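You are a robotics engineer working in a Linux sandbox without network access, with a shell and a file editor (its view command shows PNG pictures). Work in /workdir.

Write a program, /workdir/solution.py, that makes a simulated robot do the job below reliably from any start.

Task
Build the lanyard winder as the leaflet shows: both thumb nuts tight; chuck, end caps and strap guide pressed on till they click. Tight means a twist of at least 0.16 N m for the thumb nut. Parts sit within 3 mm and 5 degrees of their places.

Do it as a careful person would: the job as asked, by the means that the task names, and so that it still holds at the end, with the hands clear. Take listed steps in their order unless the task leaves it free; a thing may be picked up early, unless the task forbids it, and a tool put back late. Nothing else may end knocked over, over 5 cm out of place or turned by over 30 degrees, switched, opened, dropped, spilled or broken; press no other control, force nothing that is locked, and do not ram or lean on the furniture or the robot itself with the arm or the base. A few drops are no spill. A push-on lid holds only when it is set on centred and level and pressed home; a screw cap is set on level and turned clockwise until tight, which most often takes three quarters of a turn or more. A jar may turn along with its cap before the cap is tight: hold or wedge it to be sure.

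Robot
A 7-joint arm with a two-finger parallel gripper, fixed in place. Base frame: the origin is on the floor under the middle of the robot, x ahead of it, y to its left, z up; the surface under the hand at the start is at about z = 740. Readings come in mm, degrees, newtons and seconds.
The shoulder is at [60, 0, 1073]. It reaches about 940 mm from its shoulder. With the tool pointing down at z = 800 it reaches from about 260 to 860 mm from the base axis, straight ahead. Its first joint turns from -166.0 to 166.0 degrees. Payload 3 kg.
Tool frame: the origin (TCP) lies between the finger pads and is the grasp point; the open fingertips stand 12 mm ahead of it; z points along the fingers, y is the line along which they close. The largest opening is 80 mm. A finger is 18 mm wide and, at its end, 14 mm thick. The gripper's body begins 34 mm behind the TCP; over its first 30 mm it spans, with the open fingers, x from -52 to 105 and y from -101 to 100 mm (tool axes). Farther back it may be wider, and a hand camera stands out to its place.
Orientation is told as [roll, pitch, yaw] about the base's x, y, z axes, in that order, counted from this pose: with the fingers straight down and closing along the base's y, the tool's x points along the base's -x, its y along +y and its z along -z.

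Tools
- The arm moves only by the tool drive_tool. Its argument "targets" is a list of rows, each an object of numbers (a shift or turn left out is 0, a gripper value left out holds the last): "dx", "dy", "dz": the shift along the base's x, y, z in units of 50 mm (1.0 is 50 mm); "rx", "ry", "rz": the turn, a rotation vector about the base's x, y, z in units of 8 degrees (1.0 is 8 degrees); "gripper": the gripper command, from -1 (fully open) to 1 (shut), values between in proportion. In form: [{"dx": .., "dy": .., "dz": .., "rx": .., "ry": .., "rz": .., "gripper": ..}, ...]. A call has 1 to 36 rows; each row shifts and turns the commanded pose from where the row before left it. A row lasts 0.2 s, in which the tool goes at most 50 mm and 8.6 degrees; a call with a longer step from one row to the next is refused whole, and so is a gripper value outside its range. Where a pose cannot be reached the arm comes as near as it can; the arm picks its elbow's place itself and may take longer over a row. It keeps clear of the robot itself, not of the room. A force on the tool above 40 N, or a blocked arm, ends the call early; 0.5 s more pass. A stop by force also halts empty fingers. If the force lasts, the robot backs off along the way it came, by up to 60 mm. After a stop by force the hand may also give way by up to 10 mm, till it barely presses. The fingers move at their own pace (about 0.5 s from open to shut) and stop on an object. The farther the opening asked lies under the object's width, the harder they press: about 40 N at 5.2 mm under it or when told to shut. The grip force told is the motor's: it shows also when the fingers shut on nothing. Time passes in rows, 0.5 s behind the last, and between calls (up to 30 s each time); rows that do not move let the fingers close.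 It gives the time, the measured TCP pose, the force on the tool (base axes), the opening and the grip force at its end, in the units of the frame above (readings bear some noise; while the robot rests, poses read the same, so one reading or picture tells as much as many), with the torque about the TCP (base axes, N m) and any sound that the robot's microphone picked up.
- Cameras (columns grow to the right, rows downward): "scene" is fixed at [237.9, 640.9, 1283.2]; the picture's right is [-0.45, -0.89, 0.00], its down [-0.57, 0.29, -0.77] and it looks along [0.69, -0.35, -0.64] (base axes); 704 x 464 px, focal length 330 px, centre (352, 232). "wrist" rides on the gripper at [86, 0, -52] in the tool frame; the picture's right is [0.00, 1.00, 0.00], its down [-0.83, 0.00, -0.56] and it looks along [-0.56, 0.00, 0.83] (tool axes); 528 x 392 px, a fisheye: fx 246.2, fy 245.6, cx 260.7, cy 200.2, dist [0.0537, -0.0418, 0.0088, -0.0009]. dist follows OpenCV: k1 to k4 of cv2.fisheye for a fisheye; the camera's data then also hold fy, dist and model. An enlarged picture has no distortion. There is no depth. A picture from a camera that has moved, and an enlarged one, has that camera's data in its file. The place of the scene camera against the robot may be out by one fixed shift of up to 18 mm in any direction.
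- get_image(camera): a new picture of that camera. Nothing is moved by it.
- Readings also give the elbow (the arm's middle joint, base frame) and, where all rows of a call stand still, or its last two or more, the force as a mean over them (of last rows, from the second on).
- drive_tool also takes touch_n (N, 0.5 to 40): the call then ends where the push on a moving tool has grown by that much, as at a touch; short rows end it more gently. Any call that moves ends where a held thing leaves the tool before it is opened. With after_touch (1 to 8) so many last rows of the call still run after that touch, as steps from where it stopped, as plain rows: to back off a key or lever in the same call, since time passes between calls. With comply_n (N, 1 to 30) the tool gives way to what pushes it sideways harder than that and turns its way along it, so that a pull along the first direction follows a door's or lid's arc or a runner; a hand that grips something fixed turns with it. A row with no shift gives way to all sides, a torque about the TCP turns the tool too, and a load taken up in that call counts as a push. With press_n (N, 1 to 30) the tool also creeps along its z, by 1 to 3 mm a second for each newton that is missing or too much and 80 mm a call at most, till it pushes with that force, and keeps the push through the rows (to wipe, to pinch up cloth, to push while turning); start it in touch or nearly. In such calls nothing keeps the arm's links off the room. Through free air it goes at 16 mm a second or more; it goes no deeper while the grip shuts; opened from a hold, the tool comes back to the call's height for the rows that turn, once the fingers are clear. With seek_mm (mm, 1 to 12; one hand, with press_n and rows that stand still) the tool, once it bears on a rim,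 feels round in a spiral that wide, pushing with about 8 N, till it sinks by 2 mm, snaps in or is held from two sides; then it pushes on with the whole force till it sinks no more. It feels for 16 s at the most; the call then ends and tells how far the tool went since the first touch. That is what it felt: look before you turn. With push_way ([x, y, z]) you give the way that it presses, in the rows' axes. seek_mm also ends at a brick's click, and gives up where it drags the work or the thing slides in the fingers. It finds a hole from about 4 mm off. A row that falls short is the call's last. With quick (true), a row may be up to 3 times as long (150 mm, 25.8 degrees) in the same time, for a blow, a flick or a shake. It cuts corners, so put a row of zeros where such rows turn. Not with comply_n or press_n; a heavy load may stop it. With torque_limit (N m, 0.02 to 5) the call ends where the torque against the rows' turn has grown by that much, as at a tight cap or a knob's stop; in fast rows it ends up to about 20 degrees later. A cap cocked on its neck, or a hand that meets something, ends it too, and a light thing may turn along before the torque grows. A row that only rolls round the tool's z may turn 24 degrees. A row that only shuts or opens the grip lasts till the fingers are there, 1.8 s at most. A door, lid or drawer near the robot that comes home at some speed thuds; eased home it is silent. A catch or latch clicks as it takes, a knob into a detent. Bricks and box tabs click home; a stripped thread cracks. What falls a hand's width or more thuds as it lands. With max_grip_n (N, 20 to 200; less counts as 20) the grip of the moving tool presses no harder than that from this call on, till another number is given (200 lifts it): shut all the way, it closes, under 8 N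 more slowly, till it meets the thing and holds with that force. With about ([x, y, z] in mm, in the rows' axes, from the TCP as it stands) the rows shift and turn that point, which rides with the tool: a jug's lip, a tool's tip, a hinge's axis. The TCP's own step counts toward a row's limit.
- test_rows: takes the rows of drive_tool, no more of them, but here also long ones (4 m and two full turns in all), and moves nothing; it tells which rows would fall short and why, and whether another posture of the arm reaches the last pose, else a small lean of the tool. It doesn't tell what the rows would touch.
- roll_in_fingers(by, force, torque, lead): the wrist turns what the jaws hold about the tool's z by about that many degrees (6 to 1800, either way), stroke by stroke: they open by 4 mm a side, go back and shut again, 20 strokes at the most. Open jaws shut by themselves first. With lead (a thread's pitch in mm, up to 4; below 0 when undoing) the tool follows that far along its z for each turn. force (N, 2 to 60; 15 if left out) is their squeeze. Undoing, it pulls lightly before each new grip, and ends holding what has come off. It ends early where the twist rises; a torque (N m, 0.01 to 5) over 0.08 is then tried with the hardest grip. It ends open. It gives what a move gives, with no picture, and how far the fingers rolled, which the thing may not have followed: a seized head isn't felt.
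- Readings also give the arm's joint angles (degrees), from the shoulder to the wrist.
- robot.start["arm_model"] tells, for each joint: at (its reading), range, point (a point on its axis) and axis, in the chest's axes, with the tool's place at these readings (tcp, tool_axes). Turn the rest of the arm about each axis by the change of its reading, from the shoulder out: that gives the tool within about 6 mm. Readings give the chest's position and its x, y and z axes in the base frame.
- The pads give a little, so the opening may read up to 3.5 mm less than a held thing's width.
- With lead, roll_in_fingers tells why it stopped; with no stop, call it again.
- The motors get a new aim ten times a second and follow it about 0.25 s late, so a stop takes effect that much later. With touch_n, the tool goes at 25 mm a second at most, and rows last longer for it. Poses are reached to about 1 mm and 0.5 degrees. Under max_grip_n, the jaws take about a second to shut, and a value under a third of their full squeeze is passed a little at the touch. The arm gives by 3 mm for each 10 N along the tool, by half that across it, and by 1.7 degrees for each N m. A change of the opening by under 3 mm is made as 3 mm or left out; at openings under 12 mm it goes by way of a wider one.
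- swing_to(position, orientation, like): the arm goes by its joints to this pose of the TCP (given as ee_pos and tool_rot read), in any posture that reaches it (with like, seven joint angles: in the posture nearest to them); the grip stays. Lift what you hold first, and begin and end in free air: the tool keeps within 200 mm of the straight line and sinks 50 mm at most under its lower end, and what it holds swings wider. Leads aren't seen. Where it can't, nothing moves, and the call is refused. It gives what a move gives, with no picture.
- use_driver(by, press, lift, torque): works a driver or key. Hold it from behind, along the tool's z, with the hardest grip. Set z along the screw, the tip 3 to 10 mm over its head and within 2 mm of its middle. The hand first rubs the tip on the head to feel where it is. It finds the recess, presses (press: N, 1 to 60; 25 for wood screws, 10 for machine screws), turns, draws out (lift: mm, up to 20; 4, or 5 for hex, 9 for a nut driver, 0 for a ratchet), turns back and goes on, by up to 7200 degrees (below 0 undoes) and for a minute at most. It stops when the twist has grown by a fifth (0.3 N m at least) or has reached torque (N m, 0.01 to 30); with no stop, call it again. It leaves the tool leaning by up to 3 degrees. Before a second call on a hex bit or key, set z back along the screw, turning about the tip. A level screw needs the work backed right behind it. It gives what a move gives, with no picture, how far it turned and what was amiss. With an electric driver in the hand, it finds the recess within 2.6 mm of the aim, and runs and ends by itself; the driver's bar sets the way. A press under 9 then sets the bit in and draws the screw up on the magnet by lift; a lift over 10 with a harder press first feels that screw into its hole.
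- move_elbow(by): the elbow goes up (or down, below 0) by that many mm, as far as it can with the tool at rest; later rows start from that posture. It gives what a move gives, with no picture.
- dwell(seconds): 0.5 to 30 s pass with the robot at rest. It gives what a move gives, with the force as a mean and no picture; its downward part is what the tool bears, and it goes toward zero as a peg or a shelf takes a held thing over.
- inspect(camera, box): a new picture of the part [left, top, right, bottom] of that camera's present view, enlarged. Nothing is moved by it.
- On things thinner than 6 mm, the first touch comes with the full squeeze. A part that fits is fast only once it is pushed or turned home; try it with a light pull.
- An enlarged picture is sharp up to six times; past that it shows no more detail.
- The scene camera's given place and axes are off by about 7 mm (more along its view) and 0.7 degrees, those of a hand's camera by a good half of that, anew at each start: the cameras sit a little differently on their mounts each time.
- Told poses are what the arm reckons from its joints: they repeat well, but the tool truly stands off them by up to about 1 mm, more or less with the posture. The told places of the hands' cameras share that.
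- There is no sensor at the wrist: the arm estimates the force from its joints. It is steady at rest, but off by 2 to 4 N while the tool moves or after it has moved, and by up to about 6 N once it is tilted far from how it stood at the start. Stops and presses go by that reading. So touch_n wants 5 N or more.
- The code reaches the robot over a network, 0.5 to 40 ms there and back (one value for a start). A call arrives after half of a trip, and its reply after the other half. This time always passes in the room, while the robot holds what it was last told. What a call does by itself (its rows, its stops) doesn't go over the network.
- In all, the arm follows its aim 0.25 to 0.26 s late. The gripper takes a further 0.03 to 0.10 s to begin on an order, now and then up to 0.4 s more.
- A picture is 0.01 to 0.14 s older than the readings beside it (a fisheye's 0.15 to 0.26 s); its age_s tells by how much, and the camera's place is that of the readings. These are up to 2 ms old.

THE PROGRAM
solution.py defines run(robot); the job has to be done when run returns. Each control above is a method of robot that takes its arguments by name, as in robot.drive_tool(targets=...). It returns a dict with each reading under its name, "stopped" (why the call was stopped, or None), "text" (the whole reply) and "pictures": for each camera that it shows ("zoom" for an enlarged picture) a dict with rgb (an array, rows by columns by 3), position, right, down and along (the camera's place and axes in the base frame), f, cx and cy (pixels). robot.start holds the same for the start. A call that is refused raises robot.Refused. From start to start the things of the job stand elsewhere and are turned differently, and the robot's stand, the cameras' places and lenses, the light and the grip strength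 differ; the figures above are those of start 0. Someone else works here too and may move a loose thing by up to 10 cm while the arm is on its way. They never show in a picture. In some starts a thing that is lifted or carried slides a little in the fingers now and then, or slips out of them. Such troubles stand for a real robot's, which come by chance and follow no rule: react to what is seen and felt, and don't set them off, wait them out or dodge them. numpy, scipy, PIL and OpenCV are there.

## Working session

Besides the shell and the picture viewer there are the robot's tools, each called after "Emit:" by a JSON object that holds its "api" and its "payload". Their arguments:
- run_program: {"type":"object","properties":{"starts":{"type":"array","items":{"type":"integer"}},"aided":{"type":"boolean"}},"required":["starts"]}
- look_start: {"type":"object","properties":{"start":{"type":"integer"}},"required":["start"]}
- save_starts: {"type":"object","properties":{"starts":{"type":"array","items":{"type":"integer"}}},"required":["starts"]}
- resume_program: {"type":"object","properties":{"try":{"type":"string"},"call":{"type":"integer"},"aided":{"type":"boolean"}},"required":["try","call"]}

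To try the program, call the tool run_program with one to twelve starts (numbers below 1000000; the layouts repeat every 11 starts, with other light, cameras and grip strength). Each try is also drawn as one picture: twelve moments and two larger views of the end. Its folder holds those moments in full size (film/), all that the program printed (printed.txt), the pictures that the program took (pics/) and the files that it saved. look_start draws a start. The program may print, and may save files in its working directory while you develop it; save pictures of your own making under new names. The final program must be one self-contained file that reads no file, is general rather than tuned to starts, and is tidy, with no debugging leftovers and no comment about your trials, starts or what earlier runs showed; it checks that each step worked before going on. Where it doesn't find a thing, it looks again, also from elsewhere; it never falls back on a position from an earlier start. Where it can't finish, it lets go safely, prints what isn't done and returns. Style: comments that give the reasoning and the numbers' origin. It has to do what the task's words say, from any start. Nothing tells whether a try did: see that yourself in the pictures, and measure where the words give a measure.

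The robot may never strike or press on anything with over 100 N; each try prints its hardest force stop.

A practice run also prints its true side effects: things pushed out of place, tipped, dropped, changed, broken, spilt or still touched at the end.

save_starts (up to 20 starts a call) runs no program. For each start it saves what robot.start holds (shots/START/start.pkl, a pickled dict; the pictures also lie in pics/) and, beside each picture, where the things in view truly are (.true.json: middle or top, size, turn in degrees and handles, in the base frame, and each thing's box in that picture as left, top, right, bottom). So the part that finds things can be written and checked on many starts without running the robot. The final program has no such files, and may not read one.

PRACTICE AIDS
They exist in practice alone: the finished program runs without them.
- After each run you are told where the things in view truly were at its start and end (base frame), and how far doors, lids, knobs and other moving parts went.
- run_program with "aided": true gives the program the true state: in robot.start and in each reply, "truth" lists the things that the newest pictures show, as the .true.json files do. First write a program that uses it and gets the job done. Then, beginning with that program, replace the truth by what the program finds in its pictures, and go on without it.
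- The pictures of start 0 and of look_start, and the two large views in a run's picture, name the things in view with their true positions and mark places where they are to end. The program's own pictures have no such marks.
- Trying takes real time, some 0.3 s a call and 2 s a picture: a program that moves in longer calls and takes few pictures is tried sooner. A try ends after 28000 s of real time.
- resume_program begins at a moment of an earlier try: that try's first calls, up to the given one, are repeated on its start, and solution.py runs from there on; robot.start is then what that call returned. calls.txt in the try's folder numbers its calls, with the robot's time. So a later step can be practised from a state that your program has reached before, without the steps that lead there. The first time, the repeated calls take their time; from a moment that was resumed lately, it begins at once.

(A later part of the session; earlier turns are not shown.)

```bash
cd /workdir && cat src/50_finding.py src/60_arm.py
```

```text
# ---------------------------------------------------------------- finding things


def from_above(view, image, frame, xs, ys, z):
    """An image as it would look from straight above if all it shows lay at height z in `frame`."""
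    x, y = np.meshgrid(xs, ys)
    pixels = view.project(apply(frame, np.dstack([x, y, np.full_like(x, z)]))).astype(np.float32) - 0.5
    return cv2.remap(image, pixels[..., 0], pixels[..., 1], cv2.INTER_LINEAR), view.inside(pixels)


def find_plate(view, table):
    """The plate's rough pose, as the green oblong of its size, and the share of it that is green."""
    xs, ys = np.arange(-200.0, 1100, 4), np.arange(-1000.0, 1000, 4)
    rgb, seen = from_above(view, view.rgb, np.eye(4), xs, ys, table + PLATE_TOP)
    rgb = rgb.astype(np.float32) + 8
    green = np.log(rgb[..., 1] / rgb[..., 0])
    green = (green - np.median(green[seen & (rgb.sum(2) > 150)]) > 0.22) & seen & (rgb[..., 1] > 0.95 * rgb[..., 2])
    grid = np.dstack(np.meshgrid(np.arange(-224.0, 225, 4), np.arange(-224.0, 225, 4)))
    best = (-1.0,)
    for yaw in range(0, 180, 2):
        outside = (abs(grid @ turn(z=yaw)[:2, :2]) - PLATE_HALF).max(-1)
        body, border = outside < 0, (outside >= 0) & (outside < 25)
        match = cv2.filter2D(green.astype(np.float32), -1, np.float32(body / body.sum() - border / border.sum()),
                             borderType=cv2.BORDER_CONSTANT)
        row, column = np.unravel_index(match.argmax(), match.shape)
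        best = max(best, (match[row, column], xs[column], ys[row], yaw))
    return shift(best[1], best[2], table) @ turn(z=best[3]), best[0]


def calibrate(views, plate):
    """The camera's true mount and the plate's pose, from views of the plate from several sides."""
    def mount_at(x):
        return TOLD_MOUNT @ shift(*x[:3]) @ turn(*x[3:6])

    def outlines_at(x):
        for view in views:
            view.camera = view.tool @ mount_at(x)
        return [Outline(view, PLATE, nudged(plate, x[6:])) for view in views]

    # The camera is said to be off by some 4 mm, more along its view, and half a degree.
    x = fit_edges(outlines_at, lambda x: [inverse(view.tool @ mount_at(x)) @ nudged(plate, x[6:]) for view in views],
                  (4, 4, 7, 0.5, 0.5, 0.5, 5, 5, 3, 0.03, 0.03, 1), (14, 12, 9, 6, 4, 3, 2.5, 2.5))
    plate = nudged(plate, x[6:])
    return mount_at(x), plate, np.mean([outline.agreement([plate])[0] for outline in outlines_at(x)])


def silhouette(view, clouds):
    """The pixels that these clouds of points span, each cloud taken as convex."""
    mask = np.zeros(view.rgb.shape[:2], np.uint8)
    for cloud in clouds:
        local = apply(inverse(view.camera), cloud)
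        local = local[local[:, 2] > 8]
        if len(local) > 2:
            cv2.fillConvexPoly(mask, cv2.convexHull(view.pixels(local).astype(np.int32)), 1)
    return mask > 0


def grown(mask, pixels):
    return cv2.dilate(mask.astype(np.uint8), np.ones((2 * pixels + 1,) * 2)) > 0


class Sighting:
    """The colours in an enlarged picture, and the loose parts that they point to."""

    def __init__(self, view, scene, held=None):
        self.view, self.scene, self.colours = view, scene, {}
        self.held = [(held.kind.solids, view.tool @ held.pose)] if held else []
        columns, rows = np.meshgrid(*(np.arange(n) + 0.5 for n in view.rgb.shape[1::-1]))
        rays = np.dstack([(np.dstack([columns, rows]) - view.centre) / view.focal, np.ones_like(rows)])
        rays = rays @ view.camera[:3, :3].T
        self.ground = view.camera[:3, 3] + rays * ((scene.table - view.camera[2, 3])
                                                   / np.minimum(rays[..., 2], -1e-3))[..., None]
        shapes = [(finger_solids(view.opening), view.tool), (PLATE[1:], scene.plate), *self.held]
        shapes += [(part.kind.solids, part.pose) for part in scene.mounted]
        hidden = silhouette(view, [apply(pose, solid.hull()) for solids, pose in shapes for solid in solids]
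                            + [apply(scene.leaflet, LEAFLET_CLOUD)])
        # The table is some 800 mm deep, with the plate in its middle.
        self.open = (~grown(hidden, 2) & (scene.within_ends(self.ground) > 5)
                     & (abs(apply(inverse(scene.plate), self.ground)[..., 1]) < 400))
        self.bare = self.open & (scene.off_plate(self.ground) > 16)
        # Ratios of red and blue to green, taken against the table's, withstand shadows and colour casts.
        logs = np.log(cv2.GaussianBlur(view.rgb.astype(np.float32), (0, 0), 1.2) + 8)
        self.light, self.tints = logs.mean(2), logs[..., ::2] - logs[..., 1:2]
        if scene.tint is None or self.bare.mean() > 0.4:
            scene.tint = np.median(self.tints[self.bare], 0)
        self.tints = self.tints - scene.tint

    def coloured(self, kind):
        """The pixels that have this kind's hue, at anything from 0.45 to 1.9 times its strength."""
        if kind not in self.colours:
            strength = np.linalg.norm(kind.tint)
            along, aside = self.tints @ kind.tint / strength, self.tints @ [kind.tint[1], -kind.tint[0]] / strength
            # The plate's green is half way to the strap guide's.
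            least = np.where(self.bare, 0.45, 0.8) if kind is GUIDE else 0.45
            self.colours[kind] = (along > least * strength) & (along < 1.9 * strength) & (abs(aside) < 0.03 + 0.25 * along)
        return self.colours[kind]

    def covered(self, kind, pose):
        return silhouette(self.view, [apply(pose, hull) for hull in kind.hulls])

    def colour_match(self, kind, pose):
        """How much better the kind's colour fills a part's outline than the ring round it; 0 if too light or dark."""
        shape = self.covered(kind, pose)
        filled = shape & self.open & self.coloured(kind)
        if filled.sum() < 12 or (shape & self.open).sum() < 0.35 * shape.sum():
            return 0.0
        width = max(2, round(0.15 * math.sqrt(shape.sum())))
        ring = grown(shape, 3 * width) & ~grown(shape, width) & self.open
        table = self.light[ring & self.bare] if (ring & self.bare).sum() > 50 else self.light[self.bare]
        if table.size and not kind.light[0] < np.percentile(self.light[filled], 80) - np.median(table) < kind.light[1]:
            return 0.0
        return filled.sum() / (shape & self.open).sum() - (ring & self.coloured(kind)).sum() / (ring.sum() + 1)

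    def shows(self, part):
        """Whether the part, if it is still there, must be seen."""
        inside = self.view.inside(self.view.project(apply(part.pose, part.kind.hull)), 6).all()
        return inside and self.open[self.covered(part.kind, part.pose)].mean() > 0.9

    def candidates(self, kind, taken):
        """The middles of the patches that have this kind's colour and about its size."""
        seen = self.ground[self.open]
        xs, ys = (np.arange(seen[:, k].min() - 20, seen[:, k].max() + 20, 1.5) for k in (0, 1))
        patches, _ = from_above(self.view, np.float32(self.coloured(kind) & self.open & ~taken), np.eye(4), xs, ys,
                                self.scene.table + min(kind.height / 2, 12))
        size = 2 * round(kind.radius / 1.5) + 1
        fill = cv2.GaussianBlur(cv2.blur(patches, (size, size)), (0, 0), 2)
        fill -= cv2.blur(patches, (3 * size, 3 * size))
        peaks = np.argwhere((fill == cv2.dilate(fill, np.ones((size, size)))) & (fill > 0.16))
        peaks = sorted(peaks, key=lambda peak: -fill[tuple(peak)])[:8]
        return [np.array([xs[column], ys[row], 0.0]) for row, column in peaks]

    def identify(self, kind, point):
        """The likeliest way in which a part of this kind rests near a point, or None."""
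        place = self.scene.surface_under(point)
        others = self.held + [(PLATE, self.scene.plate)] * bool(self.scene.off_plate(point) < 120)
        best = None
        for tilt in [t for t in (0, kind.lying, 180)[:3 - kind.either_way] if t is not None]:
            if tilt == kind.lying:
                period = 360 / (1 + kind.either_way)
            else:
                period = 0 if kind.teeth else kind.period
            poses = [kind.resting(place, yaw, tilt) for yaw in np.arange(0, period or 1, 30)]
            pose, edges = locate(self.view, kind, poses, 6 + 0.2 * kind.radius, 15 * bool(period), others)
            colour = self.colour_match(kind, pose)
            # An unusual attitude has to fit clearly better; a gear on its head shows few edges to be judged by.
            usual = kind.lying if kind in (CHUCK, GUIDE) else 0
            score = edges + 0.5 * colour - (0.08 + 0.15 * (tilt == 180 and bool(kind.teeth))) * (tilt != usual)
            if edges > 0.35 and colour > 0.05 and score > (best.score if best else 0.75):
                best = Part(kind, pose, score)
            if best and best.score > 1.15:
                break
        return best

    def parts(self):
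        """All loose parts in the picture; the larger kinds claim their pixels first."""
        found, taken = [], np.zeros_like(self.open)
        for kind in KINDS if self.open.any() else []:
            points = self.candidates(kind, taken)
            # A glint can rob brass of its colour, so the places where parts were last seen are tried too.
            points += [part.middle for part in self.scene.loose if part.kind is kind and self.shows(part)
                       and all(math.dist(part.middle[:2], point[:2]) > 6 for point in points)]
            for point in points:
                part = self.identify(kind, point)
                if part is None:
                    continue
                rivals = [other for other in found if np.linalg.norm(other.middle - part.middle) < 15]
                if all(other.score < part.score for other in rivals):
                    found = [other for other in found if other not in rivals] + [part]
                    if part.score > 1.1 or kind is CRANK:
                        taken |= grown(self.covered(kind, part.pose), 2)
        return found


def spin_gear(view, kind, pose, others):
    """A gear's pose turned about its axis till the crank's handle, and then the teeth, fit the picture."""
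    others = [(kind.solids[:1], pose), *others]
    if kind is CRANK:
        pose = max((search_pose(view, [HANDLE], pose @ turn(z=yaw), [None] * 5 + [(15, 1)], others, axes=pose, blur=1)
                    for yaw in range(0, 360, 30)), key=lambda trial: trial[1])[0]
    pitch = 360 / kind.teeth.count
    return search_pose(view, [kind.teeth], pose, [None] * 5 + [(pitch / 2, pitch / 40)], others, axes=pose, blur=1)[0]


def locate(view, kind, poses, slack, swing, others):
    """A resting part's pose within `slack` mm and `swing` degrees of one of some poses, and its agreement."""
    solids = kind.solids[:1] if kind.teeth else kind.solids
    pixel = np.linalg.norm(view.camera[:3, 3] - poses[0][:3, 3]) / view.focal[0]
    step = max(2 * pixel, slack / 7)
    turns = (swing, min(np.degrees(step / kind.radius), swing / 3)) if swing else None
    trials = [search_pose(view, solids, pose, [(slack, step), (slack, step), None, None, None, turns],
                          others, kind.middle, blur=round(0.6 * step / pixel)) for pose in poses]
    pose = max(trials, key=lambda trial: trial[1])[0]
    pose, edges = fit_pose([view], solids, pose, (3, 3, 0.4, 0, 0, 5 * bool(swing)), others, kind.middle,
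                           reaches=np.geomspace(max(1.5 * step / pixel, 4), 2.5, 5))
    return (spin_gear(view, kind, pose, others) if kind.teeth else pose), edges


# ---------------------------------------------------------------- moving the arm


class Setback(Exception):
    """A try went wrong in a way that a fresh look and another try may mend."""


class Slipped(Setback):
    """The part has left the fingers."""


def tilt_and_yaw(pose, shoulder):
    """A tool pose as a tilt (a rotation vector) after a yaw, the yaw counted as the last joint has to turn."""
    way = pose[:3, 2]
    tilt = unit(np.cross([0, 0, -1], way)) * math.degrees(math.acos(np.clip(-way[2], -1, 1)))
    expected = heading(pose[:3, 3] - shoulder) - Posture(pose[None], shoulder).last_joint[0]
    return tilt, expected + wrap(heading(-(turn(*-tilt) @ pose)[:3, 0]) - expected)


def glide(start, goal, shoulder, step):
    """Poses from one pose to another, `step` mm apart at most, turning the way that the last joint allows."""
    ends = [np.hstack([pose[:3, 3], *tilt_and_yaw(pose, shoulder)]) for pose in (start, goal)]
    change = ends[1] - ends[0]
    # One degree moves the ends of the hand by 2 mm; a row may turn by 8.6 degrees.
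    spin = np.linalg.norm(change[3:6]) + abs(change[6])
    count = max(1, math.ceil(max(np.linalg.norm(change[:3]) / step, spin / min(step / 2, 8))))
    return [shift(*x[:3]) @ turn(*x[3:6]) @ turn(z=x[6]) @ DOWN for x in np.linspace(*ends, count + 1)[1:]]


def raised(pose, height):
    return shift(z=height) @ pose


class Arm:
    """The robot's controls in terms of poses, with its latest readings."""

    def __init__(self, robot):
        self.robot = robot
        self.shoulder = np.add(robot.start['chest position'], robot.start['arm_model']['point'][0])
        self.mount = TOLD_MOUNT
        self.lens = View(robot.start['pictures']['wrist'], TOLD_MOUNT, 0)
        self.note(robot.start)

    def note(self, reply):
        self.reply = reply
        self.pose = shift(*reply['ee_pos'])
        self.pose[:3, :3] = Rotation.from_euler('xyz', reply['tool_rot'], degrees=True).as_matrix() @ DOWN[:3, :3]
        self.opening = reply['gripper_width']
        self.force = np.array(reply['wrist_force'], float)
        return reply

    @property
    def height(self):
        return self.pose[2, 3]

    def drive(self, poses, **options):
        """Goes through some poses, one a row; tells whether it got to the last without a stop."""
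        rows = []
        for last, pose in zip([self.pose] + poses, poses):
            step, spin = difference(last, pose)
            rows.append(dict(zip(('dx', 'dy', 'dz', 'rx', 'ry', 'rz'), map(float, np.r_[step / 50, spin / 8]))))
        for first in range(0, len(rows), 36):
            if self.note(self.robot.drive_tool(targets=rows[first:first + 36], **options))['stopped']:
                return False
        return True

    def move(self, goal, step, **options):
        return self.drive(glide(self.pose, goal, self.shoulder, step), **options)

    def feel(self, goal, touch=6.0):
        """Goes on till it touches, at 6 mm a second: stops come late, and at 25 mm a second they reach 80 N."""
        return self.move(goal, 1.2, touch_n=touch)

    def settle(self, goal, tolerance=0.35):
        """Trims the pose, since the joints' friction leaves it up to 2 mm short after a move."""
        for _ in range(4):
            step, spin = difference(self.pose, goal)
            if np.linalg.norm(step * [1, 1, 0.5]) < tolerance and np.linalg.norm(spin) < 1.5 * tolerance:
                break
            if not self.move(goal, 4, touch_n=8):
                return False
        return True

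    def grip(self, opening):
        self.note(self.robot.drive_tool(targets=[{'gripper': 1 - float(np.clip(opening, 0, 80)) / 40}]))

    def raise_elbow(self):
        """The elbow drifts sideways as the tool turns, while clearances are reckoned with it up."""
        if np.linalg.norm(Posture(self.pose[None], self.shoulder).elbow[0] - self.reply['elbow']) > 45:
            self.note(self.robot.move_elbow(by=200))

    def rest(self):
        """The fisheye's pictures are up to 0.26 s old, so the arm must have stood still that long."""
        self.note(self.robot.dwell(seconds=0.5))

    def look(self):
        return View(self.robot.get_image(camera='wrist')['pictures']['wrist'], self.mount, self.opening)

    def enlarge(self, point, radius):
        """An enlarged picture of what lies within `radius` mm of a point."""
        local = apply(inverse(self.pose @ self.mount), point)
        size = np.array(self.lens.rgb.shape[1::-1])
        # Past six times there is no more detail, and the rim of the fisheye doesn't enlarge well.
        half = np.clip(self.lens.focal[0] * math.atan(radius / np.linalg.norm(local)), 48, 150)
        middle = np.clip(self.lens.pixels(local), np.array([40, 2]) + half, size - [40, 2] - half)
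        box = [int(value) for value in np.r_[middle - half, middle + half]]
        return View(self.robot.inspect(camera='wrist', box=box)['pictures']['zoom'], self.mount, self.opening)
```

```bash
cd /workdir && cat src/70_plans.py
```

```text
# ---------------------------------------------------------------- planning

# Where an upright part is held, as (the TCP's height over its foot, its width there). The fingertips,
# 12.2 mm ahead, stay just above the table, a gear's disc, the roller's lower flange or the chuck's
# shoulder. Bush and strap guide are held high, so that the palm clears the posts and the end caps.
HOLDS = {BUSH: (16.0, 22), CRANK: (24.0, 25.8), WHITE: (24.0, 25.8), BLUE: (24.0, 25.8), NUT: (16.0, 29.5),
         CHUCK: (34.5, 13), ROLLER: (17.0, 22), CAP: (15.0, 16), GUIDE: (30.0, 19.2)}
# Where a part that is not upright is held, as (a height on its axis, its width there), and how far
# from upright it may be let go: under half the angle at which it would tip.
SIDE_HOLDS = {BUSH: (5.5, 22, 20), CRANK: (5, 113, 0), WHITE: (5, 53, 25), BLUE: (5, 47, 25), NUT: (9, 29.5, 20),
              CHUCK: (33, 70, 13), ROLLER: (14, 22, 10), CAP: (8, 16, 15), GUIDE: (24, 19.2, 10)}
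LEAST_GAP = 2.5


class Step:
    """A part to fit: on which post, the height of that post's top, and that of the part's foot once home."""

    def __init__(self, kind, where, post, entry, foot):
        self.kind, self.post, self.entry, self.foot = kind, post, entry, foot
        self.name = f'{kind.name} on {where}'


STEPS = (
    [Step(BUSH, f'gear post {k + 1}', GEAR_POSTS[k], entry, 14) for k, entry in enumerate((62, 62, 49))]
    + [Step(kind, f'gear post {k + 1}', GEAR_POSTS[k], entry, 25)
       for k, (kind, entry) in enumerate(((CRANK, 62), (WHITE, 62), (BLUE, 49)))]
    + [Step(NUT, f'gear post {k + 1}', GEAR_POSTS[k], 62, 49) for k in (0, 1)]
    + [Step(CHUCK, 'the blue gear', GEAR_POSTS[2], 57, 49)]
    + [Step(ROLLER, f'roller post {k + 1}', post, 110, 72) for k, post in enumerate(ROLLER_POSTS)]
    + [Step(CAP, f'roller post {k + 1}', post, 110, 100) for k, post in enumerate(ROLLER_POSTS)]
    + [Step(GUIDE, 'the square post', GUIDE_POST, 70, 60)])


class Grasp:
    """A way to take a part: the tool's pose, the part's width there and the opening to come in with.

    If the part is only to be set down elsewhere, `drop` is its pose as it is let go and `rest` its pose
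    after that, `lack` degrees further on.
    """

    def __init__(self, tool, width, opening):
        self.tool, self.width, self.opening = tool, width, opening
        self.drop = self.rest = None
        self.cost = self.lack = 0.0


def clear_of(tool, floor, opening):
    """The tool's pose, raised as far as the fingertips need to stay 1.5 mm over a floor."""
    lowest = tool[2, 3] + tool[2, 2] * 12.2 - abs(tool[2, 0]) * 9 - abs(tool[2, 1]) * (opening / 2 + 14.5)
    return raised(tool, max(0.0, floor + 1.5 - lowest))


def box_round(kind, pose):
    points = apply(pose, kind.hull)
    return np.array([[points.min(0), points.max(0)]]).transpose(0, 2, 1)


def gripped(part, tool):
    """A part's pose in the tool's frame once the jaws have shut and so have centred and squared it."""
    pose = inverse(tool) @ part.pose
    if part.upright or tilt_of(part.pose) > 160:
        pose = nudged(pose, (0, 0, 0, *np.degrees(np.cross(pose[:3, 2], unit(pose[:3, 2] * [1, 0, 1])))), part.kind.middle)
    return shift(y=-apply(pose, part.kind.middle)[1]) @ pose


def hover_over(part, grasp):
    """The pose over a grasp from which the part is looked at: the fingertips are 12 mm above it."""
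    return clear_of(grasp.tool, part.top + 12, grasp.opening)


def seat_yaws(scene, step):
    """The turns against the plate in which a part may sit: as the leaflet shows, and gears in mesh."""
    kind = step.kind
    if not kind.period:
        return np.arange(0, 360, 10.0)
    first = 0.0
    if kind in (WHITE, BLUE):
        # The gears stand in a row along x: where the last one has a tooth, this one needs a gap.
        last = next(part for part in reversed(scene.mounted) if part.kind.teeth)
        teeth = heading((inverse(scene.plate) @ last.pose)[:, 0]) * last.kind.teeth.count
        first = 180 + (180 - wrap(teeth)) / kind.teeth.count
    return first + np.arange(round(360 / kind.period)) * kind.period


def cramp(gap):
    """What a narrow gap counts against a plan; 14 mm are plenty."""
    return 2 * (14 - np.minimum(gap, 14))


def best_seat(scene, step, in_hand, opening):
    """The seat that suits hand and arm best for a part held at `in_hand`, and its cost; None if there is none."""
    seats = np.array([scene.plate @ shift(*step.post, step.foot) @ turn(z=yaw) for yaw in seat_yaws(scene, step)])
    tools = seats @ inverse(in_hand)
    boxes = hand_boxes(opening, HOLDS[step.kind][1])
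    boxes[:2, 2, 1] -= 8  # The fingertips are meant to end close over the plate, the gears or a roller.
    gaps = np.minimum(*(scene.clearance(raised(tools, rise), boxes, step.post)
                        for rise in (0, step.entry - step.foot + 12)))
    costs = np.where(gaps < LEAST_GAP, np.inf, cramp(gaps) + Posture(tools, scene.shoulder).strain)
    return (seats[costs.argmin()] if costs.min() < np.inf else None), costs.min()


def roomy(scene, part, grasps):
    """Those of a part's grasps that leave room all the way down; the easiest come first."""
    for share in (0, 0.5, 1):
        if not grasps:
            return []
        tools = np.array([moved_to(grasp.tool, grasp.tool[:3, 3] * (1 - share) + hover_over(part, grasp)[:3, 3] * share)
                          for grasp in grasps])
        gaps, sizes = np.zeros(len(grasps)), np.array([(grasp.opening, grasp.width) for grasp in grasps])
        for size in np.unique(sizes, axis=0):
            alike = np.all(sizes == size, 1)
            gaps[alike] = scene.clearance(tools[alike], hand_boxes(*size), part)
        for grasp, gap, strain in zip(grasps, gaps, Posture(tools, scene.shoulder).strain):
            grasp.cost = max(grasp.cost, cramp(gap) + strain + 0.3 * (180 - tilt_of(grasp.tool)))
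        grasps = [grasp for grasp, gap in zip(grasps, gaps) if gap >= LEAST_GAP]
    return sorted(grasps, key=lambda grasp: grasp.cost)


def grasps_of(part, leans, rolls=(0,), play=14, pitch=10, end_on=False):
    """The ways to close on a part: leaning and rolled by these angles, with this play between the jaws.

    Round parts are tried every `pitch` degrees. A lying part is taken across, or also `end_on`.
    """
    kind, grasps = part.kind, []
    yaws = np.arange(0, 360, pitch if kind.teeth or not kind.period else kind.period) + heading(part.pose[:, 0])
    if part.upright:
        holds = [(*HOLDS[kind], yaws + 90 * (kind is CHUCK))]
    elif tilt_of(part.pose) > 160:
        holds = [(*SIDE_HOLDS[kind][:2], yaws)]
    else:
        yaws = heading(part.pose[:, 2]) + np.array([0, 180])
        holds = [(*SIDE_HOLDS[kind][:2], yaws)]
        holds += [(kind.height / 2, np.ptp(apply(part.pose, kind.hull) @ unit(part.pose[:3, 2] * [1, 1, 0])), yaws + 90)] * end_on
    floor = part.bottom + 10 * (part.upright and bool(kind.teeth))
    for height, width, yaws in holds:
        # The roller's jaws have to pass its upper flange.
        opening = min(width + play + 5 * (kind is ROLLER), 80)
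        for yaw, lean, roll in itertools.product(yaws, leans, rolls) if width < 75 else ():
            # On an upright part the middle of the fingertips stays at the same height for any lean.
            sink = 12.2 * (1 - math.cos(math.radians(lean))) * part.upright
            tool = tool_pose(apply(part.pose, (0, 0, height - sink)), yaw, lean) @ turn(x=roll)
            grasps.append(Grasp(clear_of(tool, floor, opening), width, opening))
    return grasps


def plan_to_fit(scene, part, step):
    """A grasp from above with which the part can go on to its post, or None. A nut needs the hand on its axis."""
    best = None
    leans = [0] if part.kind is NUT else [0, -5, 5, -10, 10]
    for grasp in roomy(scene, part, grasps_of(part, leans))[:40] if part.upright else []:
        if best and (grasp.cost + 4 >= best.cost or not part.kind.period):
            break
        grasp.cost += best_seat(scene, step, gripped(part, grasp.tool), grasp.opening - 6)[1]
        if grasp.cost < (best.cost if best else np.inf):
            best = grasp
    return best


def free_places(scene, part):
    """Places on the table with room for the hand all round, within easy reach; the best come first."""
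    places = apply(scene.plate, [(x, y, 0) for x in range(-480, 481, 30) for y in range(-320, 61, 30)])
    points = scene.obstacles(part)[0]
    tall = points[:, 2] > scene.table + 52
    room = np.minimum(cdist(places[:, :2], points[~tall, :2]).min(1), cdist(places[:, :2], points[tall, :2]).min(1) - 60)
    room = np.minimum(room, scene.within_ends(places) - 100) - part.kind.radius
    reach = np.linalg.norm((places - scene.shoulder)[:, :2], axis=1)
    cost = abs(reach - 560) / 4 - np.minimum(room, 110) + np.linalg.norm(places - part.middle, axis=1) / 25
    chosen = []
    for k in np.argsort(cost):
        if room[k] > 20 and len(chosen) < 5 and all(np.linalg.norm(places[k] - other) > 70 for other in chosen):
            chosen.append(places[k])
    return chosen


def swung(part, tool, angle):
    """The part's pose once it is turned about the jaws' closing line and set on a floor at the origin."""
    pose = turn(*tool[:3, 1] * angle) @ shift(*-part.middle) @ part.pose
    return raised(pose, -apply(pose, part.kind.hull)[:, 2].min())


def turn_overs(part):
    """Grasps with which the hand can bring a part upright, or from its head on to its side."""
    kind, tilt, grasps = part.kind, tilt_of(part.pose), []
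    most = SIDE_HOLDS[kind][2]
    for grasp in grasps_of(part, np.arange(-54, 55, 3)):
        if tilt > 160 and kind.lying:
            angles = [180 - kind.lying, kind.lying - 180]
        else:
            angles = [math.copysign(tilt, np.cross(part.pose[:3, 2], [0, 0, 1]) @ grasp.tool[:3, 1])]
        for angle, lack in itertools.product(angles, (0, most / 2, most)):
            drop = swung(part, grasp.tool, angle - math.copysign(lack, angle))
            release = clear_of(drop @ inverse(part.pose) @ grasp.tool, 0, 0)
            if apply(release, HAND_CORNERS)[..., 2].min() > LEAST_GAP:
                option = Grasp(part.pose @ inverse(drop) @ release, grasp.width, grasp.opening)
                option.drop, option.rest, option.lack = drop, swung(part, grasp.tool, angle), lack
                grasps.append(option)
                break
    return grasps


def plan_to_set_down(scene, part, grasps, goes_on):
    """The first of these grasps with which the part can be set down so that it `goes_on`, or None."""
    places = free_places(scene, part)
    for grasp, place in itertools.product(grasps[:8], places):
        frames = np.array([shift(*place) @ turn(z=yaw) for yaw in range(0, 360, 15)])
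        tools = frames @ grasp.drop @ inverse(gripped(part, grasp.tool))
        gaps = np.minimum(*(scene.clearance(raised(tools, rise), hand_boxes(grasp.opening, grasp.width), part)
                            for rise in (0, 60)))
        for k in np.argsort(Posture(tools, scene.shoulder).strain + cramp(gaps))[:12]:
            if gaps[k] >= LEAST_GAP and goes_on(frames[k] @ grasp.rest):
                grasp.drop, grasp.rest = frames[k] @ grasp.drop, frames[k] @ grasp.rest
                return grasp
    return None


def plan(scene, part, step, depth=2):
    """The next grasp of a part on its way to its post: to fit it, to turn it over, or to bring it nearer."""
    def goes_on(pose):
        before = part.pose
        part.put(pose)
        further = plan(scene, part, step, 0 if part.upright else 1)
        part.put(before)
        return further is not None

    grasp = plan_to_fit(scene, part, step)
    if grasp is None and depth > 0 and not part.upright:
        options = sorted(roomy(scene, part, turn_overs(part)), key=lambda option: option.cost + 0.5 * option.lack)
        grasp = plan_to_set_down(scene, part, options, goes_on)
    # In a tight spot the jaws come in narrower and may be rolled a little; the part then rolls with them.
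    for fineness in ({}, {'rolls': (0, -6, 6) if part.upright else (0,), 'play': 9, 'pitch': 6}):
        if grasp is None and depth > 1:
            options = roomy(scene, part, grasps_of(part, np.arange(-45, 46, 5), end_on=True, **fineness))[:8]
            for option in options:
                option.drop = option.rest = swung(part, option.tool, 0)
            grasp = plan_to_set_down(scene, part, options, goes_on)
    return grasp


def route(scene, start, goal, boxes):
    """Legs from one pose to another as (end, row length in mm), as low and direct as leaves room; or None."""
    hub = apply(scene.plate, (0, -60, 0))
    ends = np.minimum(scene.clearance([start, goal], boxes), 15)
    ends[ends == -99] = 0
    level = max(start[2, 3], goal[2, 3], scene.table + 95)
    tried = {}

    def pace(first, last):
        """The row length for a leg, or 0: 15 mm of room are asked for, except near an end that has less."""
        key = np.round([first, last], 2).tobytes()
        if key not in tried:
            poses = np.array(glide(first, last, scene.shoulder, 16))
            gaps = scene.clearance(poses, boxes)
            away = np.array([np.linalg.norm(poses[:, :3, 3] - end[:3, 3], axis=1) for end in (start, goal)])
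            wanted = np.minimum(15, (ends[:, None] - 1.5 + 0.03 * np.maximum(away - 50, 0)).min(0))
            # An awkward posture at the start must not keep the arm from leaving it.
            blocked = np.any((gaps < wanted) & ((gaps > -99) | (away[0] > 60)))
            tried[key] = 0 if blocked else float(np.clip(4 + 2 * gaps.min(), 12, 45))
        return tried[key]

    def drawn_in(pose, share):
        """A pose drawn toward the table's middle by a share of the way, and righted twice as fast."""
        tilt, yaw = tilt_and_yaw(pose, scene.shoulder)
        point = pose[:3, 3] + share * (hub - pose[:3, 3]) * [1, 1, 0]
        return shift(*point) @ turn(*tilt * max(0, 1 - 2 * share)) @ turn(z=yaw) @ DOWN

    ways = itertools.product((0, 35, 70, 130, 220), itertools.product((0, 0.15, 0.5), repeat=2))
    for rise, shares in sorted(ways, key=lambda way: way[0] + 200 * sum(way[1])):
        height = min(level + rise, max(level, scene.table + 380))
        over = [moved_to(pose, (*pose[:2, 3], height)) for pose in (start, goal)]
        stops = [start]
        for pose in (over[0], *map(drawn_in, over, shares), over[1], goal):
            if not np.allclose(pose, stops[-1], atol=0.01):
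                stops.append(pose)
        if all(pace(*leg) for leg in zip(stops, stops[1:])):
            return [(last, pace(first, last)) for first, last in zip(stops, stops[1:])]
    return None


def aimed_at(point, distance, yaw, lean):
    """The tool's pose at which the camera looks at a point from this far."""
    pose = tool_pose((0, 0, 0), yaw, lean)
    return moved_to(pose, point - apply(pose @ TOLD_MOUNT, (0, 0, distance)))


def viewpoints(scene, point, distance, boxes, variant=0):
    """Poses with room to spare from which the camera sees a point past the leaflet; `variant` varies the side."""
    bearing = heading(point - scene.shoulder) + (0, 40, -40)[variant % 3]
    leaflet = apply(scene.leaflet, LEAFLET_CLOUD)
    for farther, lean, yaw in itertools.product((1, 1.3, 1.6), (10, -8, -25), (0, 30, -30, 60, -60)):
        pose = aimed_at(point, farther * distance, bearing + yaw, lean)
        eye = (pose @ TOLD_MOUNT)[:3, 3]
        if scene.clearance([pose], boxes)[0] > 20 and cdist(np.linspace(point, eye, 20)[2:], leaflet).min() > 22:
            yield pose
```

```bash
cd /workdir && cat src/80_job.py; cat dev/lib.py; cat dev/t7.py
```

```text
# ---------------------------------------------------------------- the job


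class Job:
    """Looks, fetches and fits, and checks each step before the next."""

    def __init__(self, robot):
        self.arm = Arm(robot)
        self.scene = Scene(self.arm.shoulder)
        self.held = None  # The part in the fingers, with its pose in the tool's frame.
        self.width = 0.0

    # ------------------------------------------------ getting about

    def boxes(self):
        boxes = hand_boxes(self.arm.opening)
        return np.concatenate([boxes, box_round(self.held.kind, self.held.pose)]) if self.held else boxes

    def check_hold(self):
        """The pads give by up to 3.5 mm; jaws that have shut further have lost the part."""
        if self.held and self.arm.opening < self.width - 4.5:
            part, self.held = self.held, None
            place = self.scene.surface_under(apply(self.arm.pose @ part.pose, part.kind.middle))
            self.scene.loose.append(Part(part.kind, part.kind.resting(place, 0)))
            raise Slipped(f'the {part.kind.name} left the fingers')

    def travel(self, goal):
        """Goes to a pose in free air by a way that has been checked for room."""
        legs = route(self.scene, self.arm.pose, goal, self.boxes())
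        if legs is None:
            raise Setback('there is no clear way')
        for end, step in legs:
            if end[2, 3] < self.arm.height - 20:
                self.arm.raise_elbow()
            arrived = self.arm.move(end, step)
            self.check_hold()
            if not arrived or np.linalg.norm(difference(self.arm.pose, end)[0]) > 12:
                raise Setback(f'the arm was held up ({self.arm.reply["stopped"]})')

    def lift(self, height):
        """Straight up, and gently at first, since the hand may be close to things."""
        start = self.arm.pose
        self.arm.drive([raised(start, rise) for rise in (2, 5, *np.arange(10, height, 10), height) if rise <= height])
        self.check_hold()

    # ------------------------------------------------ looking

    def survey(self):
        """Finds the plate, the leaflet, the table's ends and the parts, and calibrates the camera."""
        arm, scene = self.arm, self.scene
        self.find_plate()
        # The leaflet, 270 mm high, stands behind the plate; this pose is 350 mm up and in front of both.
        back = scene.plate @ turn(z=180 * (scene.plate[:2, 1] @ (scene.plate[:2, 3] - arm.shoulder[:2]) < 0))
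        arm.move(tool_pose(apply(back, (0, -150, 350)), heading(back[:, 1])), 40)
        arm.rest()
        wide, whole = arm.look(), arm.enlarge(apply(back, (0, 0, 30)), 240)
        self.fit_plate(whole)
        scene.leaflet = search_pose(wide, [LEAFLET_RULES], back @ shift(y=190),
                                    [(200, 7), (110, 5), None, None, None, (20, 2)], axes=back, blur=1.5)[0]
        scene.ends = [self.find_end(wide, back @ turn(z=side) @ shift(x=600), 250, 15) for side in (0, 180)]
        # Views from both sides and from above tell the camera's true mount from the plate's place.
        views = [whole]
        for x, yaw, lean in ((-40, 40, 0), (100, 40, 0), (60, 0, 28), (100, -40, 0), (-40, -40, 0)):
            point = apply(scene.plate, (x, 0, 50))
            pose = aimed_at(point, 290, heading(back[:, 1]) + yaw, lean)
            if scene.clearance([pose], self.boxes())[0] > 20:
                self.travel(pose)
                arm.rest()
                views.append(arm.enlarge(point, 90))
        arm.mount, scene.plate, agreement = calibrate(views, scene.plate)
        if agreement < 0.55:
            raise Setback('the pictures of the plate do not agree')
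        scene.leaflet = search_pose(whole, [LEAFLET_RULES], scene.leaflet,
                                    [(12, 1), (12, 1), None, None, None, (2.5, 0.25)], axes=back, blur=1)[0]
        for side in (0, 1):
            frame = back @ shift(y=-20) @ turn(z=180 * side)
            self.travel(aimed_at(apply(frame, (270, 0, 0)), 480, heading(back[:, 1]), 14))
            arm.rest()
            scene.ends[side] = self.find_end(arm.look(), scene.ends[side], 40, 3)
            for x in (130, 430):
                self.take_in(arm.enlarge(apply(frame, (x, 0, 0)), 250))

    def find_plate(self):
        """Looks for the plate from high up, straight ahead and then to either side."""
        arm = self.arm
        arm.grip(80)
        arm.move(moved_to(arm.pose, (*arm.pose[:2, 3], TABLE + 380)), 30)
        for yaw in (0, -45, 45):
            arm.move(turn(z=yaw) @ tool_pose((380, 0, TABLE + 380), 0), 40)
            arm.rest()
            self.scene.plate, share = find_plate(arm.look(), TABLE)
            if share > 0.6:
                return
        raise Setback('the plate is not in sight')

    def fit_plate(self, view):
        """The plate's pose, and which end is which, from a picture of all of it."""
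        trials = [search_pose(view, PLATE, self.scene.plate @ turn(z=yaw), [(24, 3), (24, 3), None, None, None, (6, 1)])
                  for yaw in (0, 180)]
        fits = [fit_pose([view], PLATE, trial[0], (10, 10, 6, 0, 0, 2)) for trial in trials]
        self.scene.plate = max(fits, key=lambda fit: fit[1])[0]

    @staticmethod
    def find_end(view, guess, slack, swing):
        return search_pose(view, [TABLE_END], guess, [(slack, 2.5), None, None, None, None, (swing, 0.5)],
                           axes=guess, blur=0.8)[0]

    def take_in(self, view):
        """Brings the list of loose parts up to date with a picture; gives those that it shows."""
        sighting = Sighting(view, self.scene, self.held)
        found = sighting.parts()
        unseen = [part for part in self.scene.loose if not sighting.shows(part)]
        for part in found[:]:
            # A part cut by the picture's rim or half hidden is known better from before.
            for twin in [old for old in unseen if np.linalg.norm(old.middle - part.middle) < 8 + old.kind.radius]:
                if twin.score > part.score and not sighting.shows(part):
                    found.remove(part)
                    break
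                unseen.remove(twin)
        self.scene.loose = unseen + found
        return found

    def look_at(self, point, radius=130, variant=0):
        """Goes to look at what lies round a point; gives the parts seen."""
        for pose in viewpoints(self.scene, point, 2.2 * radius, self.boxes(), variant):
            if route(self.scene, self.arm.pose, pose, self.boxes()) is not None:
                self.travel(pose)
                self.arm.rest()
                return self.take_in(self.arm.enlarge(point, radius))
        return []

    def find(self, kind, passed_over):
        """A loose part of this kind, just seen: where one was last seen, near there, or anywhere on the table."""
        scene = self.scene

        def known():
            parts = [part for part in scene.loose if part.kind is kind
                     and all(np.linalg.norm(part.middle - point) > 8 for point in passed_over)]
            return sorted(parts, key=lambda part: (part.score < 0.95, np.linalg.norm(part.middle - self.arm.pose[:3, 3])))

        last = [part.middle for part in known()][:1]
        sweep = [(point, 190, variant) for point in last for variant in (1, 2)]
        sweep += [(apply(scene.plate, (x, y, 0)), 200, variant) for variant in (0, 1)
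                  for y, way in ((-170, 1), (110, -1)) for x in (-450, -225, 0, 225, 450)[::way]]
        for spot in [None] + sweep:
            if spot:
                self.look_at(*spot)
            for variant in range(4):
                if not known():
                    break
                aim = known()[0]
                seen = self.look_at(aim.middle, variant=variant)
                if aim in scene.loose:
                    scene.loose.remove(aim)
                near = [part for part in known() if part in seen and np.linalg.norm(part.middle - aim.middle) < 70]
                if near:
                    return min(near, key=lambda part: np.linalg.norm(part.middle - aim.middle))
        return None

    # ------------------------------------------------ fetching

    def pick(self, part, grasp):
        """Takes a part, after a last close look from just above it."""
        arm, scene, kind = self.arm, self.scene, part.kind
        arm.grip(grasp.opening)
        self.travel(hover_over(part, grasp))
        arm.rest()
        view = arm.enlarge(part.middle, np.hypot(kind.radius, kind.height / 2) + 16)
        seen = Sighting(view, scene).identify(kind, part.middle)
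        if seen is None or np.linalg.norm(seen.middle - part.middle) > 6 or abs(tilt_of(seen.pose) - tilt_of(part.pose)) > 20:
            part.put(seen.pose if seen else part.pose)
            raise Setback(f'the {kind.name} is not as it was seen')
        # The grasp follows the part; it turns with it only where the jaws meet flat faces.
        swing = 0.0
        if not part.upright and tilt_of(part.pose) < 160:
            swing = wrap(heading(seen.pose[:, 2]) - heading(part.pose[:, 2]), 360 / (1 + kind.either_way))
        elif kind.period and not kind.teeth:
            swing = wrap(heading(seen.pose[:, 0]) - heading(part.pose[:, 0]), kind.period)
        change = shift(*seen.middle) @ turn(z=swing) @ shift(*-part.middle)
        part.put(seen.pose if kind.teeth and part.upright or abs(swing) > 8 else change @ part.pose)
        if abs(swing) > 8:
            raise Setback(f'the {kind.name} is turned otherwise than was seen')
        tool = change @ grasp.tool
        if not (arm.move(raised(tool, hover_over(part, grasp)[2, 3] - tool[2, 3] - 4), 4, touch_n=10)
                and arm.move(raised(tool, 5), 5, touch_n=10) and arm.settle(raised(tool, 5))):
            raise Setback(f'the hand met something on its way to the {kind.name}')
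        if not arm.feel(tool):
            arm.move(raised(arm.pose, 1), 1)
        arm.grip(0)
        if not -4.5 < arm.opening - grasp.width < 2:
            arm.grip(grasp.opening)
            raise Setback(f'the jaws did not close on the {kind.name}')
        scene.loose.remove(part)
        self.held, self.width = Part(kind, gripped(part, arm.pose)), grasp.width
        self.lift(hover_over(part, grasp)[2, 3] - tool[2, 3] + 10)

    def see_held(self, view):
        """Fits the held part's pose anew, since it may have slid or swung between the pads."""
        kind, pose = self.held.kind, view.tool @ self.held.pose
        solids = kind.solids
        pivot = apply(inverse(self.held.pose), (0, 0, 0))
        spins = 6 * bool(kind.teeth)
        stayed = fit_pose([view], solids, pose, (0.4, 0.3, 0.25, 0.3, 0.7, 0.3 + spins), (), pivot, view.tool)
        guess = search_pose(view, solids, pose, [(8, 1), None, (8, 1), None, (15, 3), None], (), pivot, view.tool, 3)[0]
        moved = fit_pose([view], solids, guess, (2, 0.3, 2, 0.3, 4, 0.3 + spins), (), pivot, view.tool)
        pose, agreement = moved if moved[1] > stayed[1] + 0.04 else stayed
        self.held.put(inverse(view.tool) @ pose)
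        return agreement

    def put_down(self, drop, rest, opening):
        """Sets the held part on the table, by feel, and lets go."""
        arm, scene, kind = self.arm, self.scene, self.held.kind
        self.travel(raised(drop, 30) @ inverse(self.held.pose))
        arm.rest()
        self.see_held(arm.enlarge(apply(arm.pose, self.held.middle), kind.radius + kind.height / 2 + 10))
        tool = clear_of(drop @ inverse(self.held.pose), scene.table - 1, self.width)
        arm.move(raised(tool, 6), 5, touch_n=10) and arm.feel(raised(tool, -1.5), 5)
        self.check_hold()
        self.held = None
        arm.grip(opening)
        scene.loose.append(Part(kind, rest, 1.0))
        self.lift(max(scene.loose[-1].top + 28 - arm.height, 20))

    def fetch(self, step):
        """Ends holding an upright part of the step's kind so that it can go on to its post."""
        passed_over = []
        for _ in range(8):
            part = self.find(step.kind, passed_over)
            if part is None:
                raise Setback(f'no {step.kind.name} can be found or reached')
            grasp = plan(self.scene, part, step)
            if grasp is None:
                passed_over.append(part.middle)
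                continue
            self.pick(part, grasp)
            if grasp.drop is None:
                return
            self.put_down(grasp.drop, grasp.rest, grasp.opening)
        raise Setback(f'the {step.kind.name} would not come to hand')

    # ------------------------------------------------ fitting

    def line_up(self, step):
        """Brings the held part to just over its post, from one picture of both; gives the tool's pose when home."""
        arm, scene, kind = self.arm, self.scene, step.kind
        rise = step.entry - step.foot
        seat = best_seat(scene, step, self.held.pose, self.width + 8)[0]
        if seat is None:
            raise Setback(f'the {kind.name} is held so that it cannot go on')
        self.travel(raised(seat, rise + 12) @ inverse(self.held.pose))
        arm.rest()
        top = apply(seat, (0, 0, rise))
        view = arm.enlarge(top + [0, 0, 8], kind.radius + 45)
        in_hand = self.see_held(view)
        others = [(kind.solids, view.tool @ self.held.pose)] + [(part.kind.solids, part.pose) for part in scene.mounted]
        plate, on_table = fit_pose([view], PLATE, scene.plate, (1.5, 1.5, 0.7, 0, 0, 0.15), others, (*step.post, 40),
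                                   reaches=(14, 10, 7, 5, 3, 2.5))
        if in_hand < 0.35 or on_table < 0.35:
            raise Setback(f'the {kind.name} and its post are not seen as expected')
        seat = plate @ inverse(scene.plate) @ seat
        tool = seat @ inverse(self.held.pose)
        if not (arm.move(raised(tool, rise + 3), 3, touch_n=8) and arm.settle(raised(tool, rise + 3), 0.3)):
            raise Setback(f'the {kind.name} met something over its post')
        return seat, tool

    def fit(self, step):
        arm, scene, kind = self.arm, self.scene, step.kind
        seat, tool = self.line_up(step)
        arm.feel(raised(tool, -1.5), 7)
        self.check_hold()
        short = arm.height - tool[2, 3]
        self.held = None
        arm.grip(self.width + 8 + 5 * (kind is ROLLER))
        self.lift(max(step.entry, step.foot + kind.height) + 28 + scene.table - arm.height)
        scene.mounted.append(Part(kind, seat))


def run(robot):
    job = Job(robot)
    job.survey()
    for step in STEPS:
        job.fetch(step)
        job.fit(step)
import glob,pickle,json,time,sys
import numpy as np,cv2
for f in sorted(glob.glob('/workdir/src/*.py')): exec(compile(open(f).read(),f,'exec'))
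np.set_printoptions(precision=2,suppress=True,linewidth=160)
def survey(S): return pickle.load(open(f'/workdir/runs/008_start{S}/survey.pkl','rb'))
def truth(S):
    out=[]
    for n in ('scene','wrist'):
        for t in json.load(open(f'/workdir/shots/{S%11}/pics/000_{n}.true.json'))['things']:
            if not any(o['name']==t['name'] and o['centre']==t['centre'] for o in out): out.append(t)
    return out
def draw(view,items,scale=1,col=(255,0,255),im=None):
    if im is None: im=cv2.resize(view.rgb[...,::-1].copy(),None,fx=scale,fy=scale,interpolation=cv2.INTER_CUBIC)
    for solids,pose in items:
        o=Outline(view,solids,pose,spacing=4)
        for u,v in view.project(apply(pose,o.points))*scale: 
            if 0<=int(v)<im.shape[0] and 0<=int(u)<im.shape[1]: im[int(v),int(u)]=col
    return im
def sheet(ims,cols,out,rot=True):
    h=max(i.shape[0] for i in ims);w=max(i.shape[1] for i in ims); rows=(len(ims)+cols-1)//cols
    M=np.zeros((h*rows,w*cols,3),np.uint8)
    for k,i in enumerate(ims):
        if rot: i=i[::-1,::-1]
        M[k//cols*h:k//cols*h+i.shape[0],k%cols*w:k%cols*w+i.shape[1]]=i
    cv2.imwrite('/workdir/v/'+out+'.png',M)
NAMES={'brass bush':BUSH,'crank wheel':CRANK,'white gear':WHITE,'blue gear':BLUE,'thumb nut':NUT,'card chuck':CHUCK,'guide roller':ROLLER,'end cap':CAP,'strap guide':GUIDE}
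def truth_parts(things):
    out=[]
    for t in things:
        if t['name'] in NAMES:
            k=NAMES[t['name']]; out.append((k,shift(*t['centre'])@turn(z=t['yaw'])@turn(y=t['tilt'])@shift(*-k.middle)))
    return out
def scene_of(S):
    cal=pickle.load(open('/workdir/dev/cal.pkl','rb')); M,P=cal[S]
    sc=Scene(np.array([60,0,1073.])); sc.plate=P; sc.leaflet=pickle.load(open('/workdir/dev/leaf.pkl','rb'))[S]
    sc.ends=[P@shift(615,0,0),P@turn(z=180)@shift(615,0,0)]
    return sc,M
exec(open('dev/lib.py').read())
for S in map(int,sys.argv[1:]):
    sc,M=scene_of(S); sc.loose=[Part(k,k.resting((*apply(T,k.middle)[:2],sc.table),heading(T[:,0]) if tilt_of(T)<5 else heading(T[:,2]),tilt_of(T))) for k,T in truth_parts(truth(S))]
    if sum(p.kind is CAP for p in sc.loose)<3: sc.loose.append(Part(CAP,CAP.resting((833,-191,sc.table),0)))
    line='%d: '%S; here=tool_pose((420,0,1100),0)
    def go(goal,boxes,tag):
        global here,line
        r=route(sc,here,goal,boxes)
        if r is None: line+='<NOROUTE %s>'%tag
        here=goal
    T0=time.time()
    for step in STEPS:
        ps=[p for p in sc.loose if p.kind is step.kind]
        if not ps: line+='none %s; '%step.name; continue
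        part=ps[0]; txt=''
        for n in range(4):
            vp=next(viewpoints(sc,part.middle,300,hand_boxes(80,0)),None)
            if vp is None: line+='<NOVIEW>'
            else: go(vp,hand_boxes(40),'view')
            t=time.time(); g=plan(sc,part,step)
            if g is None: txt+=' FAIL r=%.0f'%np.linalg.norm((part.middle-sc.shoulder)[:2]); break
            go(hover_over(part,g),hand_boxes(g.opening),'hover '+step.name)
            ih=gripped(part,g.tool); hb=np.concatenate([hand_boxes(g.width),box_round(part.kind,ih)])
            sc.loose.remove(part); here=raised(g.tool,45)
            if g.drop is None:
                if g.cost>35: txt+=' cost%.0f'%g.cost
                seat,c=best_seat(sc,step,ih,g.opening-6); go(raised(seat,step.entry-step.foot+10)@inverse(ih),hb,'seat '+step.name); sc.mounted.append(Part(step.kind,seat)); break
            go(raised(g.drop,30)@inverse(ih),hb,'drop '+step.name); sc.loose.append(part)
            txt+=' [r%.0f lean%.0f>%.0f lack%.0f c%.0f %.1fs]'%(np.linalg.norm((part.middle-sc.shoulder)[:2]),180-tilt_of(g.tool),180-tilt_of(g.drop@inverse(ih)),g.lack,g.cost,time.time()-t); part.put(g.rest)
        if 'FAIL' in txt: sc.loose.remove(part); sc.mounted.append(Part(step.kind,sc.plate@shift(*step.post,step.foot)))
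        if txt: line+=step.kind.name+txt+'; '
    print(line,'%.0fs'%(time.time()-T0))
```

View /workdir/start0/pics/000_scene.png

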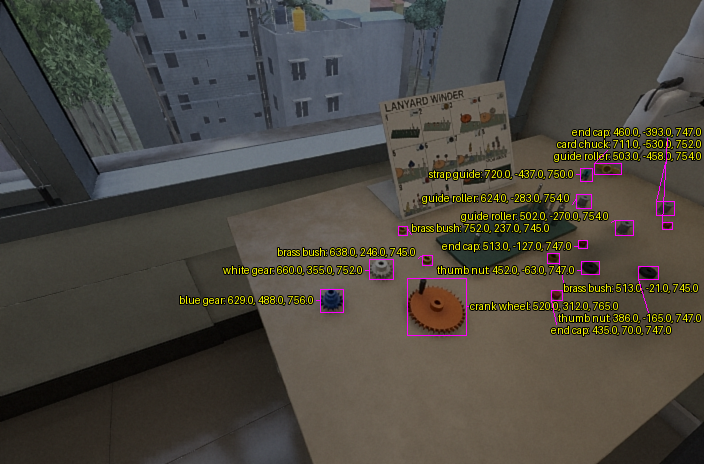

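```bash
cd /workdir && time python3 dev/t7.py 11 13 16 17 20 21
```

```text
11: thumb nut [r365 lean10>10 lack0 c9 0.5s]; thumb nut [r397 lean10>10 lack0 c8 0.6s]; <NOROUTE hover chuck on the blue gear><NOROUTE drop chuck on the blue gear>chuck [r839 lean25>25 lack0 c25 1.8s] [r630 lean27>68 lack13 c29 0.2s]; strap guide [r792 lean21>59 lack10 c12 0.1s];  8s
13: brass bush [r858 lean25>25 lack0 c16 0.4s]; <NOROUTE seat thumb nut on gear post 1>thumb nut [r479 lean5>5 lack0 c7 0.7s]; chuck [r707 lean0>0 lack0 c1 0.4s] [r558 lean27>68 lack13 c23 0.2s]; strap guide [r774 lean21>59 lack10 c12 0.1s];  6s
16: <NOROUTE view>crank wheel [r878 lean45>45 lack0 c31 0.3s]; blue gear [r835 lean15>15 lack0 c9 1.3s]; <NOROUTE hover chuck on the blue gear>chuck [r408 lean27>68 lack13 c30 0.8s]; strap guide [r696 lean45>35 lack10 c26 0.1s];  8s
17: thumb nut [r440 lean5>5 lack0 c7 0.5s]; chuck [r662 lean27>68 lack13 c32 0.1s]; <NOROUTE hover end cap on roller post 3><NOROUTE drop end cap on roller post 3>end cap [r796 lean20>20 lack0 c27 0.8s]; strap guide [r678 lean5>5 lack0 c2 0.2s] [r569 lean45>35 lack10 c22 0.1s];  7s
20: brass bush [r833 lean15>15 lack0 c9 0.4s]; white gear [r869 lean40>40 lack0 c23 0.4s]; <NOROUTE hover chuck on the blue gear>chuck [r684 lean0>0 lack0 c2 0.7s] [r569 lean30>65 lack13 c36 0.2s]; roller [r841 lean20>20 lack0 c12 0.4s]; strap guide [r650 lean45>35 lack10 c22 0.1s];  7s
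21: <NOROUTE view>blue gear [r885 lean40>40 lack0 c27 1.2s]; thumb nut [r412 lean5>5 lack0 c8 0.5s]; thumb nut [r455 lean5>5 lack0 c7 0.6s]; chuck [r736 lean30>65 lack13 c39 0.5s]; strap guide [r633 lean21>59 lack10 c14 0.1s];  8s
real	0m45.816s
user	0m45.735s
sys	0m0.160s
```

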